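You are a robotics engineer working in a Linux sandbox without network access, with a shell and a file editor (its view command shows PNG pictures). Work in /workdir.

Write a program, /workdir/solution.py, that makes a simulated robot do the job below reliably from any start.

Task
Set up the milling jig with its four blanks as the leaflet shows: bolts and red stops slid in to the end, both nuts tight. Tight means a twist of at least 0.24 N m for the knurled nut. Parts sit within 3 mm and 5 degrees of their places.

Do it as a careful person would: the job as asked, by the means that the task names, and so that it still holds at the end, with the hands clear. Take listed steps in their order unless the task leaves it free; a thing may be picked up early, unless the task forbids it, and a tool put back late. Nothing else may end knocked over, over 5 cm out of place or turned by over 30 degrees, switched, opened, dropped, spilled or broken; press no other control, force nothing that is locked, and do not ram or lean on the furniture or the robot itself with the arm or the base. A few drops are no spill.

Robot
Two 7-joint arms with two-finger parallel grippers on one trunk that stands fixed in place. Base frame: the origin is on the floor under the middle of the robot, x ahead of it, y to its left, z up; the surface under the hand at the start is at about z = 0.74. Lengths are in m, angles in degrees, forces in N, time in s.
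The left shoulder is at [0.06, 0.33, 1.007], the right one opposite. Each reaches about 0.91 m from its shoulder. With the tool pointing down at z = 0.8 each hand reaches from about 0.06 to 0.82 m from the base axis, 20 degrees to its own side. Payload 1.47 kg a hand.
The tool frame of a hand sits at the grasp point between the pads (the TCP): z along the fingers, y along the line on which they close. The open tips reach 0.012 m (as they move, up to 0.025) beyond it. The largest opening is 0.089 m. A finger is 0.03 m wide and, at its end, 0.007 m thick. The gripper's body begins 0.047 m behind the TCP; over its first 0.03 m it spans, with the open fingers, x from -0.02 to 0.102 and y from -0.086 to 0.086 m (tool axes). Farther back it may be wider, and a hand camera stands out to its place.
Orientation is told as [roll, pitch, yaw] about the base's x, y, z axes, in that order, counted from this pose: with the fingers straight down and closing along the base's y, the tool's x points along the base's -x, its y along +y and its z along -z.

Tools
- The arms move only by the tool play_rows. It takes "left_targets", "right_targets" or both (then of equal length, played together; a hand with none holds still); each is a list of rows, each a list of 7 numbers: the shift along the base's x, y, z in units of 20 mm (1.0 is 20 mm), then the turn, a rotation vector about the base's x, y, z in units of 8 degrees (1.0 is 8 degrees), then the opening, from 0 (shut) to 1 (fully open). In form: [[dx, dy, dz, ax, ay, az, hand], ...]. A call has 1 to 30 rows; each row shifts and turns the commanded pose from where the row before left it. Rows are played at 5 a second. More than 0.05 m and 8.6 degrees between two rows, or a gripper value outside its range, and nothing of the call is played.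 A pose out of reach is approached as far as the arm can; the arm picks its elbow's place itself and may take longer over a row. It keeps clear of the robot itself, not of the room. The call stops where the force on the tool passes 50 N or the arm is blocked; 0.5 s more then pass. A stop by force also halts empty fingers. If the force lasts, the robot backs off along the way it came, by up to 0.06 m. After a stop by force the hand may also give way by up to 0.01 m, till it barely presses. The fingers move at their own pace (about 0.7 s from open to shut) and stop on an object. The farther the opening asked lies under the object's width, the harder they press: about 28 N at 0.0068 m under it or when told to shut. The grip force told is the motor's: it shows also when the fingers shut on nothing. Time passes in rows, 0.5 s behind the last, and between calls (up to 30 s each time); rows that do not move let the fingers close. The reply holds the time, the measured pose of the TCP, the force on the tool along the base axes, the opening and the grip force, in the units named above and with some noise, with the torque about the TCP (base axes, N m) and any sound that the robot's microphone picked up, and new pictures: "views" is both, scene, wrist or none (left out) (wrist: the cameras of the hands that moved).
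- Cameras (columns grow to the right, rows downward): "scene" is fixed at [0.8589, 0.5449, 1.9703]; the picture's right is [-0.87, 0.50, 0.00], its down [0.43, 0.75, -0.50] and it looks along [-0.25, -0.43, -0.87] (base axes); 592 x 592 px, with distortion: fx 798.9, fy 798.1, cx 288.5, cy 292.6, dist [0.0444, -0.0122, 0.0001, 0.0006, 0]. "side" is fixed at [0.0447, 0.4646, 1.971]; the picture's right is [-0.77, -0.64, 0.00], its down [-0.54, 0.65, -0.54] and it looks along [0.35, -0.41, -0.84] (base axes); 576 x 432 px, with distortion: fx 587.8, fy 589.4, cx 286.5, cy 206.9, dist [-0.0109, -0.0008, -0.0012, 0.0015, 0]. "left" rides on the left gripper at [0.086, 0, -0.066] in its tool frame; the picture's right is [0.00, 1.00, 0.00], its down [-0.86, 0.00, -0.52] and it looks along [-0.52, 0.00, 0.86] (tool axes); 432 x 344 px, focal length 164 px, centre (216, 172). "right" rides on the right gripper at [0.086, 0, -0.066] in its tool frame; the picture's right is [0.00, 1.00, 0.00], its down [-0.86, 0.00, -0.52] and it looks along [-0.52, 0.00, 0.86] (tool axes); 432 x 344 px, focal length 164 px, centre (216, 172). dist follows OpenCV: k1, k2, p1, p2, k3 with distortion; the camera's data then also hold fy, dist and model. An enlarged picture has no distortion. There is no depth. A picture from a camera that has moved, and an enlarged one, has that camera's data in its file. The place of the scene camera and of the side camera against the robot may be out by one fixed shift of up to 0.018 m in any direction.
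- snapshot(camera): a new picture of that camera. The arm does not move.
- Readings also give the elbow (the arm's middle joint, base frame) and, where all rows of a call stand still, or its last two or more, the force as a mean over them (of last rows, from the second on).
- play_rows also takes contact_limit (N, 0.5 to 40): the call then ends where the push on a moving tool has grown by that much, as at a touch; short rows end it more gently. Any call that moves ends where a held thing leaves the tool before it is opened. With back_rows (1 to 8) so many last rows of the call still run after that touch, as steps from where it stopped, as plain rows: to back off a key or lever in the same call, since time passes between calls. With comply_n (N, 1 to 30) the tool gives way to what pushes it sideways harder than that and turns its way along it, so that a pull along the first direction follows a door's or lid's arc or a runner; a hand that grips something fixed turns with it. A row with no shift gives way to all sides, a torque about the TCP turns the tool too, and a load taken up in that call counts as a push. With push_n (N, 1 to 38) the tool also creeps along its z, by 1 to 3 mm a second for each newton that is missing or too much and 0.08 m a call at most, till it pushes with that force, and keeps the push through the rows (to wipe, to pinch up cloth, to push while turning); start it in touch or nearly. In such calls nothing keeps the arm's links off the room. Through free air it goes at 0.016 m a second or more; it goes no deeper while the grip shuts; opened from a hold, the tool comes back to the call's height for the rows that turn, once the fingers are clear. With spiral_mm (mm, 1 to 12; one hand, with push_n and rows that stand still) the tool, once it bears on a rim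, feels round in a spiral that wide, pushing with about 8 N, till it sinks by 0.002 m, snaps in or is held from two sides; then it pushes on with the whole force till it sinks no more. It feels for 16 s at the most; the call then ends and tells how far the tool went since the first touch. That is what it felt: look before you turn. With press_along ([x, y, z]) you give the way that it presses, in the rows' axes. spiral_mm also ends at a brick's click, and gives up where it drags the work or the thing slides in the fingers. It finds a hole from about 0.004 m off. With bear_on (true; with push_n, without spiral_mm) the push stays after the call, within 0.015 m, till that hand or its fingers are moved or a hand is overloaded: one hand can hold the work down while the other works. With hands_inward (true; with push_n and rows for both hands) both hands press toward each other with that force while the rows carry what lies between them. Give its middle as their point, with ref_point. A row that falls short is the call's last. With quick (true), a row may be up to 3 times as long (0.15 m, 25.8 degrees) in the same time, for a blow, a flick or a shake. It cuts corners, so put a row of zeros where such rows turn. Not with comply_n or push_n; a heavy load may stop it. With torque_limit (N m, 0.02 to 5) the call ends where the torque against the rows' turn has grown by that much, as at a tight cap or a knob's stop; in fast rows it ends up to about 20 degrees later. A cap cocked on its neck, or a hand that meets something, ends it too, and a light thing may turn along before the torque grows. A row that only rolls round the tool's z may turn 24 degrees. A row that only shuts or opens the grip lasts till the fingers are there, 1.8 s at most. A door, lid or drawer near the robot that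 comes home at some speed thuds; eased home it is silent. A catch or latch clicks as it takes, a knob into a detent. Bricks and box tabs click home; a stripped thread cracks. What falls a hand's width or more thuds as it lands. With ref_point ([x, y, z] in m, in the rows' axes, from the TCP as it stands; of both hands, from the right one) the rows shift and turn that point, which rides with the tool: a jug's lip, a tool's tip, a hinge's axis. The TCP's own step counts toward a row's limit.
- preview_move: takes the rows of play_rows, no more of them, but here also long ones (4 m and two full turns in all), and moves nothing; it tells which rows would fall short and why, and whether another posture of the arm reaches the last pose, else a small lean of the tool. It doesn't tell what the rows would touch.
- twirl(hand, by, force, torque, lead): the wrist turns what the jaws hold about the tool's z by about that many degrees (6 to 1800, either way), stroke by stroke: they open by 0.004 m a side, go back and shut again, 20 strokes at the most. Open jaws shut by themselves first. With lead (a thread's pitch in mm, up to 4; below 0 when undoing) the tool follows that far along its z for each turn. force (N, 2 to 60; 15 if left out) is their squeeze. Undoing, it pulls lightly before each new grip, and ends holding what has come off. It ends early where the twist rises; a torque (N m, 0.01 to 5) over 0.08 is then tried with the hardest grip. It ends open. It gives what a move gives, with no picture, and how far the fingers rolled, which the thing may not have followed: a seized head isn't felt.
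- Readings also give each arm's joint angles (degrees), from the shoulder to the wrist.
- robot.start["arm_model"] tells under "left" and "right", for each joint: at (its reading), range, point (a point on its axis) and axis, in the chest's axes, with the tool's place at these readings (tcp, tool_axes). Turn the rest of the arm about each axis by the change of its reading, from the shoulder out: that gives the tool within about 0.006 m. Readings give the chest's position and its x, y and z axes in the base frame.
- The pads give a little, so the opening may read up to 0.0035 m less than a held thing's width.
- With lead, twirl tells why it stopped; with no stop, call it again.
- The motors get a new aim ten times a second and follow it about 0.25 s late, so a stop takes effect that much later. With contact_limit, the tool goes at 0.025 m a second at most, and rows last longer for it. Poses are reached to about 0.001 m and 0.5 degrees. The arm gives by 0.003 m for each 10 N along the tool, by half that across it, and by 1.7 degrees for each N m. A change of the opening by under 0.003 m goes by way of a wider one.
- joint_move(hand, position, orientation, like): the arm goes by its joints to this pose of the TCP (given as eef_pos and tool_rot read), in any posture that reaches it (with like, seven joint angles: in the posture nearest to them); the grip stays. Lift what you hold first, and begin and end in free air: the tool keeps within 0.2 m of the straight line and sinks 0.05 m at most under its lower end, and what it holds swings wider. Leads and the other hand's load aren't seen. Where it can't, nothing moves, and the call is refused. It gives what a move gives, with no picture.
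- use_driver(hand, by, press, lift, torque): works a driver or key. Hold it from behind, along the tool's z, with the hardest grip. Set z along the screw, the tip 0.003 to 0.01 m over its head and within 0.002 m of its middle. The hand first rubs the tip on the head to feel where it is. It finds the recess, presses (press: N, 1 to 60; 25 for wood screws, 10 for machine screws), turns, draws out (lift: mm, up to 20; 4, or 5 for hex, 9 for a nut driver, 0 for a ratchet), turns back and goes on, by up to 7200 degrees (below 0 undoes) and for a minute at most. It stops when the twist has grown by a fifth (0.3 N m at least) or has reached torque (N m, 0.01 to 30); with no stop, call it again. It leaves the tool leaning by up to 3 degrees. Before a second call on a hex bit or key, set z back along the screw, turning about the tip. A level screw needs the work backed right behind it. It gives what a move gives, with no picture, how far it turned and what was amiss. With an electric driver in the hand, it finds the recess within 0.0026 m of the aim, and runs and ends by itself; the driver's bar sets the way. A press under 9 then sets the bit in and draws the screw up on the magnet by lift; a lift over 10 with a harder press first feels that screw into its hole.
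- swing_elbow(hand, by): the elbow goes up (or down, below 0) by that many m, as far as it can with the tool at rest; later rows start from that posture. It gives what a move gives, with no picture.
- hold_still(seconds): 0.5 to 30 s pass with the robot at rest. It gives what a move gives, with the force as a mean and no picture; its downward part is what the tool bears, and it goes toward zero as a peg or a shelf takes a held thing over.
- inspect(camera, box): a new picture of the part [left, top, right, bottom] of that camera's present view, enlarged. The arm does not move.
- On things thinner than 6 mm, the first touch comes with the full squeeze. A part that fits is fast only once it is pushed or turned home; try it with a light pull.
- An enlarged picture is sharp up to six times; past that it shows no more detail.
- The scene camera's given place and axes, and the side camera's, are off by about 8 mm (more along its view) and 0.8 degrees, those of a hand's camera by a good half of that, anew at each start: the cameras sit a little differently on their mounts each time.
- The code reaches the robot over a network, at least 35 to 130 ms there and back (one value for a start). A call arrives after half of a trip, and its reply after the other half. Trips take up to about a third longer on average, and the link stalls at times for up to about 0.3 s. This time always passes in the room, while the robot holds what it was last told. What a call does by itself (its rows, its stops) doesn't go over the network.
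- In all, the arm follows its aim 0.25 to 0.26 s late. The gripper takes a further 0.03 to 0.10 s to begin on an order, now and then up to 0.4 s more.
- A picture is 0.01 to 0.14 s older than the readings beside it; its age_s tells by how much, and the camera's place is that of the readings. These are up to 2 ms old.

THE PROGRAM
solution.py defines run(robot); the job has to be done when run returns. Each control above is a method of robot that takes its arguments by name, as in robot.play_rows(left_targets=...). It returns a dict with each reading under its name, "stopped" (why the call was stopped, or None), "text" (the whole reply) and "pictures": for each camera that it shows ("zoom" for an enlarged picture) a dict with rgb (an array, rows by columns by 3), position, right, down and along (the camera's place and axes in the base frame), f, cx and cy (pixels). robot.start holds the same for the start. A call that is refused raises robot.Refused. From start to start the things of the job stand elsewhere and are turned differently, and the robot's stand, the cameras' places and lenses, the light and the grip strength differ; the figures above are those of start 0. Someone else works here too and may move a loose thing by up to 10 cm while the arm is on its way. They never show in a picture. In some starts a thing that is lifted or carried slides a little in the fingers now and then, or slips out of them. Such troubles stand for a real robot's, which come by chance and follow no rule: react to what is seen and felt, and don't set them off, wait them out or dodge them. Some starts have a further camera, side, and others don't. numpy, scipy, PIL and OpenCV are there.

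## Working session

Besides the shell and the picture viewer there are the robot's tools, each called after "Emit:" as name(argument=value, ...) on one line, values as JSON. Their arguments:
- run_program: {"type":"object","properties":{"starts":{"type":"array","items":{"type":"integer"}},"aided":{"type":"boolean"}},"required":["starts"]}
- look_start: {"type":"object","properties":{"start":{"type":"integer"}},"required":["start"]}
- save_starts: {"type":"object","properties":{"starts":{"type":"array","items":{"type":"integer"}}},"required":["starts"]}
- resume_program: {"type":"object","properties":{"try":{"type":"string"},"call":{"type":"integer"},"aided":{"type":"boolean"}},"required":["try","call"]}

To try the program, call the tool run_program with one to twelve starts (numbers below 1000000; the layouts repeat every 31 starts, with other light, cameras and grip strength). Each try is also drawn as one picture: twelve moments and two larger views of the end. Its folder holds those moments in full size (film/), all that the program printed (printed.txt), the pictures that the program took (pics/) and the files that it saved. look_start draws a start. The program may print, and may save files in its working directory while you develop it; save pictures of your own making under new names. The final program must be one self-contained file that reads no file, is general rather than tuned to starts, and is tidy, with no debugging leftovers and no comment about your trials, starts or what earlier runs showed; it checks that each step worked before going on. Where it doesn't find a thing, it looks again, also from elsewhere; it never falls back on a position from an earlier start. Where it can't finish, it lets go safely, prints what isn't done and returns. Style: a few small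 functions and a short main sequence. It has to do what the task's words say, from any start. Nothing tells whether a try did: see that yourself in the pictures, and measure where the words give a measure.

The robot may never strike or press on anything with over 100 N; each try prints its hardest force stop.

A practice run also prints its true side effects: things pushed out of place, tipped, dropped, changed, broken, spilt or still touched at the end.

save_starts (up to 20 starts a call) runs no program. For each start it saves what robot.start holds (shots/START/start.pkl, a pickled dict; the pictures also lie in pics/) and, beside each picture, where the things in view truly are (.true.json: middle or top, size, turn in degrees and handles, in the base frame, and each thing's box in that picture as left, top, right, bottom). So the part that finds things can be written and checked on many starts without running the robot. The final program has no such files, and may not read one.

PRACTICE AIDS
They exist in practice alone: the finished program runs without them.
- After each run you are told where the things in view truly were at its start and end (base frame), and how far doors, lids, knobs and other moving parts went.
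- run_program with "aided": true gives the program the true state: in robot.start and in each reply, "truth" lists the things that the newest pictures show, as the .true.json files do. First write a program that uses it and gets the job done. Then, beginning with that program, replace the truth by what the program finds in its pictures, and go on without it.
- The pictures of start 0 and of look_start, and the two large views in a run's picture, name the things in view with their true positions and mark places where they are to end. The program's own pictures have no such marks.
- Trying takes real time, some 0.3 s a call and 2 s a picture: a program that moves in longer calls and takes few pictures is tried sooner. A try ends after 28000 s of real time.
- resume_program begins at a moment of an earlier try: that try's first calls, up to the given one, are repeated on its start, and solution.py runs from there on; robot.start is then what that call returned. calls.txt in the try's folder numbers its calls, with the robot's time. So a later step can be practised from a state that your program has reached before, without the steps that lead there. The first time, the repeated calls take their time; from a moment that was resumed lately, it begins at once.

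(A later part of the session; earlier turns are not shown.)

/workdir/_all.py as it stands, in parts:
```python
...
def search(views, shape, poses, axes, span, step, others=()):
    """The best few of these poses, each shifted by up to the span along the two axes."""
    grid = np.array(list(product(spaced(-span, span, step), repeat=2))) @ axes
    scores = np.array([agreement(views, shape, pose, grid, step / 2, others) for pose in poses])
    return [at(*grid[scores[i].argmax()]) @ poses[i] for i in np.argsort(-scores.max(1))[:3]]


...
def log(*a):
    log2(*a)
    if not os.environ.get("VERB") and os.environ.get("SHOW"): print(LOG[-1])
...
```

View /workdir/pics/m.png

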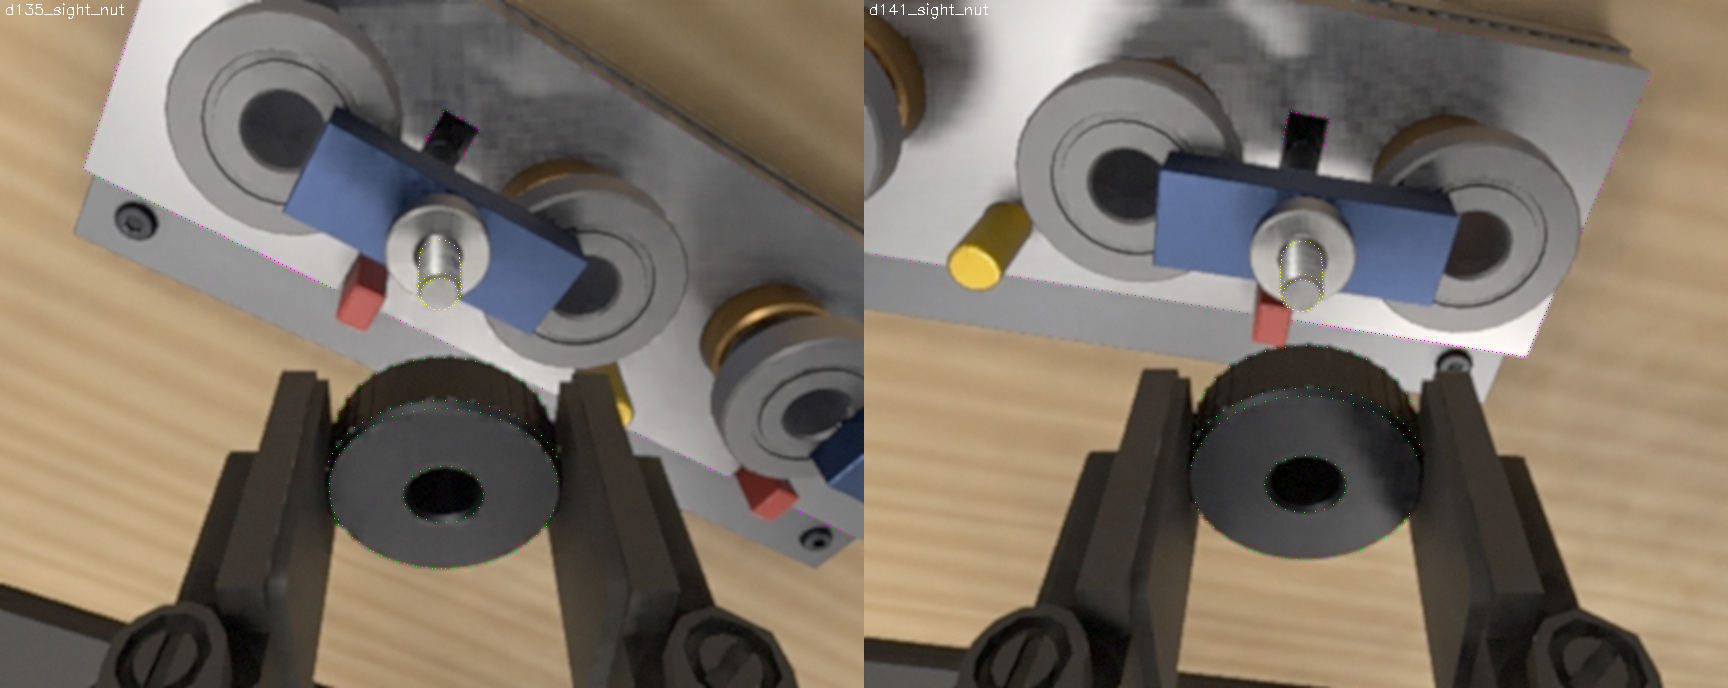

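```bash
cd /workdir && python - <<'E'
import glob,re,numpy as np,collections
D=collections.defaultdict(list)
for f in sorted(glob.glob('runs/02[0-7]_*/log.txt')):
    name=None
    for l in open(f):
        m=re.search(r'PLAN (\w+)',l)
        if m: name=m.group(1)
        m=re.search(r'lowered to \[([^\]]*)\]',l)
        if m:
            v=np.array(m.group(1).split(),float)
            if v[2]<2.0: D[name].append((np.hypot(*v[:2]),v[2],f[5:-8],l.split()[0]))
for k,v in D.items():
    a=np.array([x[:2] for x in v]); print(k,len(a),'xy',np.percentile(a[:,0],[50,90,99]).round(1),'z',np.percentile(a[:,1],[0,1,50,99,100]).round(1))
    print('   ',[(round(x[0],1),round(x[1],1),x[2],x[3]) for x in sorted(v,reverse=True)[:5]])
    print('   low',[(round(x[0],1),round(x[1],1),x[2],x[3]) for x in sorted(v,key=lambda x:x[1])[:4]])
E
grep -h "twirl" runs/027_start9[3589]/log.txt | cut -c1-220 | sed 's/.hand.: //; s/.force.: 15, //' | head -40
```

```text
pin 36 xy [0.4 1.2 1.4] z [-1.6 -1.5 -0.2  0.7  0.7]
    [(np.float64(1.4), np.float64(-1.1), '020_start13', '329'), (np.float64(1.4), np.float64(0.7), '027_start93', '1150'), (np.float64(1.4), np.float64(-1.5), '026_start72', '452'), (np.float64(1.3), np.float64(-1.6), '024_start41', '291'), (np.float64(1.2), np.float64(-1.1), '027_start96', '2873')]
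   low [(np.float64(1.3), np.float64(-1.6), '024_start41', '291'), (np.float64(1.4), np.float64(-1.5), '026_start72', '452'), (np.float64(0.6), np.float64(-1.4), '024_start43', '323'), (np.float64(1.2), np.float64(-1.1), '027_start96', '2873')]
liner 132 xy [0.6 1.1 1.5] z [-1.1 -1.  -0.   1.   1.6]
    [(np.float64(1.8), np.float64(-0.0), '024_start38', '676'), (np.float64(1.5), np.float64(-0.3), '020_start10', '439'), (np.float64(1.5), np.float64(-0.7), '027_start98', '799'), (np.float64(1.4), np.float64(0.6), '020_start9', '473'), (np.float64(1.4), np.float64(0.2), '024_start40', '388')]
   low [(np.float64(0.1), np.float64(-1.1), '020_start11', '356'), (np.float64(0.8), np.float64(-1.1), '027_start77', '473'), (np.float64(0.8), np.float64(-1.0), '024_start32', '420'), (np.float64(0.5), np.float64(-0.9), '020_start0', '390')]
blank 122 xy [0.8 1.2 1.7] z [-2.  -1.2 -0.1  0.7  1.3]
    [(np.float64(1.9), np.float64(-0.6), '027_start97', '1285'), (np.float64(1.7), np.float64(0.4), '020_start9', '574'), (np.float64(1.6), np.float64(1.3), '020_start5', '467'), (np.float64(1.5), np.float64(0.3), '020_start12', '456'), (np.float64(1.5), np.float64(0.2), '027_start98', '1165')]
   low [(np.float64(1.1), np.float64(-2.0), '024_start39', '621'), (np.float64(0.6), np.float64(-1.2), '024_start39', '535'), (np.float64(0.5), np.float64(-1.1), '024_start35', '666'), (np.float64(0.6), np.float64(-1.1), '024_start38', '786')]
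clamp 58 xy [0.9 1.6 1.9] z [-2.2 -1.9 -0.2  1.7  1.7]
    [(np.float64(2.0), np.float64(0.9), '027_start95', '553'), (np.float64(1.9), np.float64(0.1), '027_start97', '1760'), (np.float64(1.8), np.float64(0.8), '020_start14', '547'), (np.float64(1.7), np.float64(-1.7), '024_start40', '662'), (np.float64(1.7), np.float64(0.4), '027_start98', '1283')]
   low [(np.float64(0.8), np.float64(-2.2), '020_start15', '593'), (np.float64(1.7), np.float64(-1.7), '024_start40', '662'), (np.float64(0.9), np.float64(-1.3), '024_start43', '608'), (np.float64(0.4), np.float64(-1.3), '024_start37', '608')]
washer 57 xy [0.9 1.4 5.1] z [-1.2 -1.1 -0.3  0.5  0.6]
    [(np.float64(9.3), np.float64(0.4), '027_start75', '1967'), (np.float64(1.7), np.float64(0.1), '024_start43', '633'), (np.float64(1.5), np.float64(-0.2), '027_start97', '1834'), (np.float64(1.5), np.float64(-0.8), '024_start39', '770'), (np.float64(1.4), np.float64(-0.1), '027_start97', '1812')]
   low [(np.float64(0.4), np.float64(-1.2), '020_start15', '670'), (np.float64(0.9), np.float64(-1.1), '020_start11', '567'), (np.float64(1.1), np.float64(-1.0), '024_start39', '796'), (np.float64(1.1), np.float64(-0.9), '027_start93', '1988')]
nut 49 xy [1.  1.7 3.4] z [-2.  -1.7  0.5  1.4  1.4]
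    [(np.float64(4.2), np.float64(-2.0), '027_start98', '1774'), (np.float64(2.6), np.float64(1.0), '027_start97', '1860'), (np.float64(2.0), np.float64(0.7), '020_start12', '904'), (np.float64(1.9), np.float64(0.5), '020_start15', '697'), (np.float64(1.8), np.float64(0.8), '024_start39', '1077')]
   low [(np.float64(4.2), np.float64(-2.0), '027_start98', '1774'), (np.float64(0.2), np.float64(-1.4), '020_start15', '939'), (np.float64(0.9), np.float64(-1.3), '020_start11', '846'), (np.float64(1.5), np.float64(-1.0), '020_start11', '612')]
 2062 3466  463       . twirl {'right', 'by': 400, 'torque': 0.335, 'lead': 1.5} [540.1  46.1 879.7] [179.5  -0.2  -0.3] F [0.2 0.2 0.9] M [-0.01 -0.01  0.03] o 0.053 j [42 31 -6 89  4 60 36] 
 2152 3539  463       . twirl {'right', 'by': 1800, 'torque': 0.335, 'lead': 1.5} [539.6  45.  871.6] [49.8 -0.8  0.4] F [-0.4  0.8 -0.3] M [0.01 0.   0.01] o 0.0532 j [ 51  32 -17  90  11  59 161] 
 2224 3621  463       . twirl {'right', 'by': 1800, 'torque': 0.325, 'lead': 1.5} [539.3  44.7 871.8] [-173.2    0.    -0.3] F [ 0.3 -0.3  0.5] M [0.01 0.04 0.01] o 0.0531 j [31 32  8 90 -5 59 34] TI
 2240 3642  463       . twirl {'right', 'by': 120, 'torque': 0.315, 'lead': 1.5} [538.7  44.8 874.4] [-146.9    0.4    0.3] F [-0.5 -0.2 -1. ] M [ 0.01  0.02 -0.01] o 0.0531 j [28 31 13 90 -8 59  9] 
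 2312 3710  465       . twirl {'right', 'by': 400, 'torque': 0.335, 'lead': 1.5} [ 539.1 -134.   885.9] [160.    0.4   0.7] F [-0.4  0.1  0.3] M [ 0.02  0.   -0.03] o 0.0548 j [ 13  14   9 113  -4  5
 2403 3788  465       . twirl {'right', 'by': 1800, 'torque': 0.335, 'lead': 1.5} [ 538.  -134.8  872.3] [39.5  0.   0.3] F [-0.2 -0.1 -0.8] M [ 0.01 -0.02 -0.03] o 0.0536 j [ 29  15  -8 114   3  51 
 2470 3863  465       . twirl {'right', 'by': 1800, 'torque': 0.325, 'lead': 1.5} [ 538.2 -135.   875.9] [-149.6    0.3   -0.3] F [-0.3 -0.6  0.1] M [ 0.03 -0.01 -0.02] o 0.0529 j [ 11  15  11 114  -
 2484 3881  465       . twirl {'right', 'by': 120, 'torque': 0.315, 'lead': 1.5} [ 539.8 -134.6  876.2] [-163.    -0.2   -0.1] F [ 0.   0.4 -0.7] M [0. 0. 0.] o 0.0543 j [ 12  15  10 113  -3  52   7]
  662  960   80       . twirl {'left', 'by': 400, 'torque': 0.335, 'lead': 1.5} [589.4 184.9 883.2] [120.2  -0.1  -0.9] F [-0.6  0.  -0.2] M [ 0.02  0.01 -0.02] o 0.0542 j [ -5  21  23 106 -10  54 -3
  753 1039   80       . twirl {'left', 'by': 1800, 'torque': 0.335, 'lead': 1.5} [589.6 184.9 871.1] [-20.4  -0.1   0.3] F [ 0.4 -0.6  0. ] M [ 0.    0.   -0.02] o 0.0527 j [ -18   25   37  106  -18 
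  818 1106   80       . twirl {'left', 'by': 1800, 'torque': 0.325, 'lead': 1.5} [589.1 184.3 873.1] [138.6   0.   -0.5] F [-0.6  0.3 -0.1] M [ 0.01 -0.01 -0.05] o 0.0541 j [  5  20  11 107  -5  53 -
  833 1121   80       . twirl {'left', 'by': 120, 'torque': 0.315, 'lead': 1.5} [590.  184.2 875.9] [166.8  -0.   -0.1] F [-0.9  0.3  1. ] M [ 0.    0.   -0.02] o 0.0524 j [  9  20   7 106  -3  54   
  912 1217   82       . twirl {'right', 'by': 400, 'torque': 0.335, 'lead': 1.5} [589.8   4.5 883. ] [170.1   0.1   0. ] F [ 0.  -0.2 -0.4] M [-0.03  0.01  0.03] o 0.054 j [ 40  36 -10  81   7  64  3
 1002 1301   82       . twirl {'right', 'by': 1800, 'torque': 0.335, 'lead': 1.5} [588.3   3.7 871. ] [39.7 -0.1  0.7] F [-0.2  0.3  0.6] M [-0.01  0.02 -0.01] o 0.0539 j [ 48  38 -21  82  15  63 164
 1069 1376   83       . twirl {'right', 'by': 1800, 'torque': 0.325, 'lead': 1.5} [588.9   4.8 873. ] [177.7   0.2   0. ] F [-0.2 -0.4 -0.1] M [0.01 0.03 0.02] o 0.0533 j [29 36  5 82 -3 62 37] TIGHT
 1084 1395   83       . twirl {'right', 'by': 120, 'torque': 0.315, 'lead': 1.5} [588.    4.4 875.2] [-157.9    0.3   -0.1] F [-0.6 -0.2  0.1] M [-0.02  0.01  0.02] o 0.0533 j [26 36  9 82 -6 62 14] 
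 1558 2864  405       . twirl {'right', 'by': 400, 'torque': 0.335, 'lead': 1.5} [536.7 -13.  880.4] [170.4  -0.6   0.1] F [-0.2 -0.2  0.6] M [ 0.    0.01 -0.01] o 0.0543 j [26 26  8 97 -4 58 46] 
 1648 2973  406       . twirl {'right', 'by': 1800, 'torque': 0.335, 'lead': 1.5} [535.  -13.8 872.7] [49.9 -0.1 -0.1] F [-0.5  0.   0.6] M [ 0.03 -0.01  0.02] o 0.0532 j [ 44  26 -12  99   7  56 160
 1714 3049  406       . twirl {'right', 'by': 1800, 'torque': 0.325, 'lead': 1.5} [535.4 -13.  871.9] [-133.7   -0.1    0.6] F [ 0.6  0.  -0.1] M [-0.02 -0.01 -0.01] o 0.0533 j [21 26 15 99 -9 56 -7]
 1729 3069  406       . twirl {'right', 'by': 120, 'torque': 0.315, 'lead': 1.5} [537.5 -12.1 874.8] [-167.6    0.2    0.3] F [-0.2 -0.2 -0.6] M [-0.02  0.03 -0.02] o 0.0547 j [25 26 10 98 -5 56 25] 
 1803 3144  408       . twirl {'right', 'by': 400, 'torque': 0.335, 'lead': 1.5} [ 536.4 -191.3  883.8] [149.9   0.6   0.1] F [-0.1  0.2 -0.2] M [0.04 0.02 0.  ] o 0.0531 j [ 11  11   6 118  -2  51  
 1840 3178  408       . twirl {'right', 'by': 1800, 'torque': 0.335, 'lead': 1.5} [ 537.9 -200.1  877.9] [-160.1    0.1    1. ] F [-0.9 -2.6 -0.1] M [-0.08  0.   -0.02] o 0.0294 j [  8  12   8 118  -
 1900 3224  408       . twirl {'right', 'by': 1800, 'torque': 0.325, 'lead': 1.5} [ 536.9 -192.1  872.8] [40.5 -0.5 -0.1] F [ 0.9  0.3 -0.8] M [ 0.03  0.01 -0.02] o 0.0157 j [ 23  12  -7 118   2  49 
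 1975 3284  408       . twirl {'right', 'by': 1800, 'torque': 0.315, 'lead': 1.5} [ 536.6 -191.1  872.3] [40.2 -0.6 -0.2] F [-0.5 -0.4  0. ] M [-0.01  0.01 -0.01] o 0.0158 j [ 24  12  -7 119   2  49 
 2040 3351  408       . twirl {'right', 'by': 1800, 'torque': 0.30500000000000005, 'lead': 1.5} [ 535.  -191.3  871. ] [40.1  0.  -0.8] F [-0.4  1.7 -0.6] M [ 0.01 -0.01  0.01] o 0.0156 j [ 24  12  -
 2114 3425  408       . twirl {'right', 'by': 1800, 'torque': 0.29500000000000004, 'lead': 1.5} [ 536.4 -193.8  870.7] [40.7  0.8  0. ] F [ 0.6 -0.3 -0.2] M [ 0.03 -0.01 -0.04] o 0.0154 j [ 24  13  -
 2180 3489  408       . twirl {'right', 'by': 1800, 'torque': 0.28500000000000003, 'lead': 1.5} [ 537.3 -195.8  870.1] [39.9 -0.1  0.4] F [ 0.3 -0.1  0. ] M [-0.03  0.    0.03] o 0.0155 j [ 23  12  -
 2254 3550  408       . twirl {'right', 'by': 1800, 'torque': 0.275, 'lead': 1.5} [ 535.8 -193.6  870.1] [40.1  0.3  0. ] F [ 0.1 -0.1  0. ] M [0.01 0.01 0.  ] o 0.0156 j [ 24  12  -8 118   2  50 155
 2328 3611  409       . twirl {'right', 'by': 1800, 'torque': 0.265, 'lead': 1.5} [ 536.3 -195.1  868.4] [39.9 -0.1  0.3] F [-0.3  0.4  0.2] M [ 0.03  0.03 -0.02] o 0.0157 j [ 24  12  -8 118   3  49 
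 2426 3699  409       . twirl {'right', 'by': 1800, 'torque': 0.335, 'lead': 1.5} [ 536.4 -190.7  875.2] [40.1 -0.6 -0.2] F [-0.6  0.4 -0.5] M [-0.01  0.    0.01] o 0.0157 j [ 23  12  -7 118   2  49 
 2492 3747  409       . twirl {'right', 'by': 1800, 'torque': 0.325, 'lead': 1.5} [ 535.2 -191.6  874.8] [39.6 -0.8 -0.1] F [ 0.8 -0.6 -0.1] M [ 0.02 -0.01 -0.03] o 0.0154 j [ 23  11  -7 119   2  49 
 2566 3814  409       . twirl {'right', 'by': 1800, 'torque': 0.315, 'lead': 1.5} [ 536.1 -194.4  874.9] [40.4 -0.5  0.6] F [-0.6 -1.1  0.1] M [ 0.01  0.01 -0.02] o 0.0156 j [ 23  12  -7 118   3  50 
 2641 3884  409       . twirl {'right', 'by': 1800, 'torque': 0.30500000000000005, 'lead': 1.5} [ 538.3 -195.2  874.2] [40.2 -0.3  0.7] F [ 0.6  0.3 -0.1] M [ 0.01 -0.01  0.  ] o 0.0155 j [ 23  12  -
 2716 3942  409       . twirl {'right', 'by': 1800, 'torque': 0.29500000000000004, 'lead': 1.5} [ 537.  -193.7  874. ] [39.9 -1.   0.3] F [-0.1  0.2 -0.2] M [ 0.04  0.04 -0.01] o 0.0154 j [ 23  12  -
 2790 4008  409       . twirl {'right', 'by': 1800, 'torque': 0.28500000000000003, 'lead': 1.5} [ 538.  -195.5  873.8] [40.2 -0.5  0.9] F [-0.4 -0.3 -0.1] M [-0.03  0.04 -0.01] o 0.0155 j [ 23  12  -
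 2865 4079  409       . twirl {'right', 'by': 1800, 'torque': 0.275, 'lead': 1.5} [ 536.7 -192.8  874.1] [40.5 -1.2  0.5] F [0.5 0.3 0. ] M [0.01 0.01 0.01] o 0.0154 j [ 23  12  -7 119   3  49 153] 
 2940 4139  409       . twirl {'right', 'by': 1800, 'torque': 0.265, 'lead': 1.5} [ 534.5 -191.   874.9] [39.8 -1.1 -0.4] F [ 0.7 -0.5 -1.7] M [ 0.02 -0.02  0.02] o 0.0155 j [ 23  11  -7 120   2  48 
 3038 4215  410       . twirl {'right', 'by': 1800, 'torque': 0.335, 'lead': 1.5} [ 536.3 -191.5  875.3] [39.6 -0.5 -0.8] F [0.7 0.1 0.1] M [ 0.02 -0.03  0.  ] o 0.0157 j [ 24  12  -7 119   1  49 156
 3113 4270  410       . twirl {'right', 'by': 1800, 'torque': 0.325, 'lead': 1.5} [ 535.5 -192.8  875.3] [40.6 -0.6  0.2] F [0.  0.9 0.8] M [-0.02 -0.01  0.01] o 0.0154 j [ 23  12  -7 119   3  50 154
 3179 4321  410       . twirl {'right', 'by': 1800, 'torque': 0.315, 'lead': 1.5} [ 534.9 -190.7  874.8] [39.5 -0.7 -0.3] F [ 0.  -0.7  1.2] M [ 0.    0.01 -0.01] o 0.0156 j [ 23  11  -7 119   2  49 
```

```bash
cd /workdir && for f in runs/027_*/log.txt; do grep -A1 -h "rummage " $f | grep -B1 "rummage again" | grep -v "^--" | awk -v f=${f:5:12} '/rummage again/{ $1=$1; print f, name, $0; next}{name=$5}' | cut -c1-170; done | head -60; grep -c "found.*astray" runs/027_*/log.txt
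```

```text
027_start100  825 2929 798 rummage again [0.6176 0.1455 0.7983] 174 [0.3444 0.4005 0.3189 0.2533 0.2301]
027_start74/  889 1894 297 rummage again [ 0.517 -0.1815 0.7971] 0 [0.879 0.8737 0.8768 0.8376 0.8861]
027_start74/  1484 2705 394 rummage again [ 0.4461 -0.1026 0.7637] 2 [0.7578 0.7935 0.8286 0.8015 0.7859]
027_start75/  599 1608 317 rummage again [ 0.5048 -0.1691 0.7893] 66 [0.4049 0.4666 0.628 0.4814 0.4237]
027_start76/  715 2089 430 rummage again [ 0.5727 -0.2033 0.7872] 94 [0.511 0.6203 0.6653 0.6174 0.4625]
027_start76/  1767 3699 692 rummage again [ 0.5403 -0.0544 0.8157] 2 [0.5656 0.5549 0.5035 0.4955 0.5481]
027_start93/  925 1860 276 rummage again [0.3851 0.0171 0.7462] 91 [0.6522 0.6385 0.2987 0.4378 0.6401]
027_start93/  1026 2065 313 rummage again [0.3849 0.0168 0.7468] 90 [0.4711 0.6163 0.5315 0.599 0.653]
027_start96/  548 1226 204 rummage again [ 0.5889 -0.1995 0.7644] 2 [0.3581 0.2052 0.3028 0.2659 0.3416]
027_start96/  668 1575 265 rummage again [ 0.6804 -0.1454 0.7874] 11 [0.407 0.4 0.4581 0.3885 0.3758]
027_start96/  1212 2854 615 rummage again [ 0.5488 -0.208 0.7652] 84 [0.4368 0.5134 0.5797 0.5094 0.5142]
027_start96/  1294 3050 692 rummage again [ 0.5634 -0.1371 0.7763] 79 [0.2816 0.4424 0.3739 0.4349 0.3562]
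027_start96/  1380 3300 772 rummage again [ 0.5601 -0.199 0.7846] 91 [0.4827 0.4468 0.5442 0.4689 0.4587]
027_start96/  2359 4724 1132 rummage again [ 0.5896 -0.2894 0.7643] 1 [0.363 0.3098 0.3646 0.3419 0.2836]
027_start96/  2465 4894 1190 rummage again [ 0.6791 -0.1532 0.787 ] 6 [0.4402 0.3903 0.4419 0.3892 0.3796]
027_start97/  593 1792 356 rummage again [ 0.6799 -0.2091 0.785 ] 92 [0.4256 0.4528 0.6077 0.4244 0.5012]
027_start97/  1687 3617 670 rummage again [ 0.5446 -0.1693 0.7671] 1 [0.7461 0.8119 0.8033 0.8039 0.8036]
027_start98/  1046 2172 340 rummage again [ 0.5364 -0.2444 0.8165] 17 [0.7863 0.7922 0.7631 0.7525 0.8115]
027_start99/  547 1527 284 rummage again [ 0.4654 -0.1311 0.8093] 0 [0.672 0.7224 0.6307 0.5839 0.7455]
runs/027_start100/log.txt:0
runs/027_start74/log.txt:2
runs/027_start75/log.txt:1
runs/027_start76/log.txt:2
runs/027_start77/log.txt:0
runs/027_start93/log.txt:1
runs/027_start94/log.txt:0
runs/027_start95/log.txt:0
runs/027_start96/log.txt:2
runs/027_start97/log.txt:2
runs/027_start98/log.txt:1
runs/027_start99/log.txt:1
```

```bash
cd /workdir && for f in runs/027_*/log.txt; do awk -v f=${f:9:8} '/rummage again/{ $2="";$3=""; $4=""; $5=""; last=$0; printf "\n%s %s %s", f, name, last; next} /rummage /{name=$5} /astray/{printf "  FOUND"}' $f; done | cut -c1-170; ls runs/027_start96/*rummage* runs/027_start97/*rummage* runs/027_start76/*rummage* runs/027_start99/*rummage*| tr '\n' ' ' | sed 's/runs.027_//g' | cut -c1-2500
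```

```text
start100 stop 825     [0.6176 0.1455 0.7983] 174 [0.3444 0.4005 0.3189 0.2533 0.2301]
start74/ liner 889     [ 0.517 -0.1815 0.7971] 0 [0.879 0.8737 0.8768 0.8376 0.8861]  FOUND
start74/ washer 1484     [ 0.4461 -0.1026 0.7637] 2 [0.7578 0.7935 0.8286 0.8015 0.7859]  FOUND
start75/ bolt 599     [ 0.5048 -0.1691 0.7893] 66 [0.4049 0.4666 0.628 0.4814 0.4237]  FOUND
start76/ bolt 715     [ 0.5727 -0.2033 0.7872] 94 [0.511 0.6203 0.6653 0.6174 0.4625]  FOUND
start76/ nut 1767     [ 0.5403 -0.0544 0.8157] 2 [0.5656 0.5549 0.5035 0.4955 0.5481]  FOUND
start93/ pin 925     [0.3851 0.0171 0.7462] 91 [0.6522 0.6385 0.2987 0.4378 0.6401]
start93/ pin 1026     [0.3849 0.0168 0.7468] 90 [0.4711 0.6163 0.5315 0.599 0.653]  FOUND
start96/ liner 548     [ 0.5889 -0.1995 0.7644] 2 [0.3581 0.2052 0.3028 0.2659 0.3416]
start96/ liner 668     [ 0.6804 -0.1454 0.7874] 11 [0.407 0.4 0.4581 0.3885 0.3758]
start96/ liner 1212     [ 0.5488 -0.208 0.7652] 84 [0.4368 0.5134 0.5797 0.5094 0.5142]  FOUND
start96/ bolt 1294     [ 0.5634 -0.1371 0.7763] 79 [0.2816 0.4424 0.3739 0.4349 0.3562]
start96/ bolt 1380     [ 0.5601 -0.199 0.7846] 91 [0.4827 0.4468 0.5442 0.4689 0.4587]  FOUND
start96/ liner 2359     [ 0.5896 -0.2894 0.7643] 1 [0.363 0.3098 0.3646 0.3419 0.2836]
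start96/ liner 2465     [ 0.6791 -0.1532 0.787 ] 6 [0.4402 0.3903 0.4419 0.3892 0.3796]
start97/ bolt 593     [ 0.6799 -0.2091 0.785 ] 92 [0.4256 0.4528 0.6077 0.4244 0.5012]  FOUND
start97/ clamp 1687     [ 0.5446 -0.1693 0.7671] 1 [0.7461 0.8119 0.8033 0.8039 0.8036]  FOUND
start98/ blank 1046     [ 0.5364 -0.2444 0.8165] 17 [0.7863 0.7922 0.7631 0.7525 0.8115]  FOUND
start99/ bolt 547     [ 0.4654 -0.1311 0.8093] 0 [0.672 0.7224 0.6307 0.5839 0.7455]  FOUND
start76/d020_rummage_bolt.pkl start76/d021_rummage_bolt.pkl start76/d022_rummage_bolt.pkl start76/d023_rummage_bolt.pkl start76/d024_rummage_bolt.pkl start76/d137_rummage_nut.pkl start76/d138_rummage_nut.pkl start76/d139_rummage_nut.pkl start76/d140_rummage_nut.pkl start76/d141_rummage_nut.pkl start96/d026_rummage_liner.pkl start96/d027_rummage_liner.pkl start96/d028_rummage_liner.pkl start96/d029_rummage_liner.pkl start96/d030_rummage_liner.pkl start96/d031_rummage_liner.pkl start96/d032_rummage_liner.pkl start96/d033_rummage_liner.pkl start96/d034_rummage_liner.pkl start96/d035_rummage_liner.pkl start96/d055_rummage_liner.pkl start96/d056_rummage_liner.pkl start96/d057_rummage_liner.pkl start96/d058_rummage_liner.pkl start96/d059_rummage_liner.pkl start96/d060_rummage_bolt.pkl start96/d061_rummage_bolt.pkl start96/d062_rummage_bolt.pkl start96/d063_rummage_bolt.pkl start96/d064_rummage_bolt.pkl start96/d065_rummage_bolt.pkl start96/d066_rummage_bolt.pkl start96/d067_rummage_bolt.pkl start96/d068_rummage_bolt.pkl start96/d069_rummage_bolt.pkl start96/d139_rummage_liner.pkl start96/d140_rummage_liner.pkl start96/d141_rummage_liner.pkl start96/d142_rummage_liner.pkl start96/d143_rummage_liner.pkl start96/d144_rummage_liner.pkl start96/d145_rummage_liner.pkl start96/d146_rummage_liner.pkl start96/d147_rummage_liner.pkl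 start96/d148_rummage_liner.pkl start97/d015_rummage_bolt.pkl start97/d016_rummage_bolt.pkl start97/d017_rummage_bolt.pkl start97/d018_rummage_bolt.pkl start97/d019_rummage_bolt.pkl start97/d104_rummage_clamp.pkl start97/d105_rummage_clamp.pkl start97/d106_rummage_clamp.pkl start97/d107_rummage_clamp.pkl start97/d108_rummage_clamp.pkl start99/d018_rummage_bolt.pkl start99/d019_rummage_bolt.pkl start99/d020_rummage_bolt.pkl start99/d021_rummage_bolt.pkl start99/d022_rummage_bolt.pkl 
```

```bash
cd /workdir && grep -h "pushed" runs/02[4-7]_*/log.txt | sed 's/.*pushed//' | tr -d '[]' | awk '{printf "%.0f ", $1}'; echo; grep -h -B8 "pushed" runs/027_start95/log.txt | grep -v scatter | cut -c1-200 | head -14
```

```text
10 9 10 8 10 9 10 8 11 9 10 9 10 10 11 9 11 9 11 10 9 9 11 8 11 10 11 9 10 9 11 10 10 9 10 8 10 10 10 9 11 10 10 9 10 9 10 9 11 9 10 9 11 10 11 9 10 10 11 11 11 11 11 11 10 11 10 11 10 9 10 10 
  672  968   80       . play_rows {'left_targets': 22} [505.1 184.9 912.6] [-0.4  0.1  0.1] F [-0.7  0.2  0. ] M [0.04 0.03 0.04] o 0.0002 j [ -14    4   32  123   -2   54 -161] 
  674  969   80       . play_rows {'left_targets': 3} [506.1 185.5 832.6] [-0.3  0.2  0.1] F [ 0.1  1.4 -0.1] M [0.01 0.   0.05] o 0.0002 j [ -13   13   30  127   -9   42 -156] 
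  678  972   80       . play_rows {'left_targets': 16, 'contact_limit': 3} [505.  185.8 810.1] [-0.3  0.1  0.1] F [0. 0. 0.] M [-0.01 -0.01  0.01] o 0.0002 j [ -12   16   29  128  -12   39 -154] 
  680  975   80       . play_rows {'left_targets': 17, 'contact_limit': 8} [516.5 184.7 809.6] [-0.3  0.2  0.1] F [-2.2 -0.5 -0.4] M [-0.02  0.01  0.  ] o 0.0002 j [ -11   18   29  126  -13   40 -154]
  680  975   80    pushed [10.4312 -0.4777  0.5203]
--
  842 1130   80       . play_rows {'left_targets': 23} [507.3 185.6 911.3] [-0.2 -0.3  0.1] F [ 0.9 -0.6  0.1] M [0.01 0.   0.02] o 0 j [  -4    4   22  123   -2   54 -161] 
  844 1131   80       . play_rows {'left_targets': 3} [507.1 185.6 835.3] [-0.2 -0.2  0.1] F [-0.6 -0.3 -0.2] M [0.03 0.01 0.01] o 0 j [  -3   11   21  127   -6   42 -158] 
  848 1135   80       . play_rows {'left_targets': 17, 'contact_limit': 3} [507.2 185.9 808.1] [-0.2 -0.3  0.1] F [ 0.2 -0.3  0.3] M [-0.01 -0.02 -0.01] o 0 j [  -3   15   20  128   -8   38 -157] 
  850 1138   80       . play_rows {'left_targets': 17, 'contact_limit': 8} [515.2 185.4 807.9] [-0.3  0.3  0.2] F [-1.3  0.2  0.7] M [ 0.   -0.01  0.  ] o 0 j [  -3   16   20  126   -9   39 -157] stop
  850 1138   80    pushed [ 9.1374  0.2316 -1.1806]
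--
  922 1226   82       . play_rows {'right_targets': 21} [505.1   4.2 911.6] [0.  0.2 0.2] F [-0.1 -0.1  0.4] M [0.   0.01 0.  ] o 0.0001 j [  16   22   24  100  -10   61 -136] 
  924 1228   82       . play_rows {'right_targets': 3} [505.7   5.7 832.7] [0.  0.2 0.2] F [ 0.2 -0.1 -0.8] M [-0.01  0.02 -0.02] o 0.0001 j [  17   28   23  104  -14   50 -134] 
```

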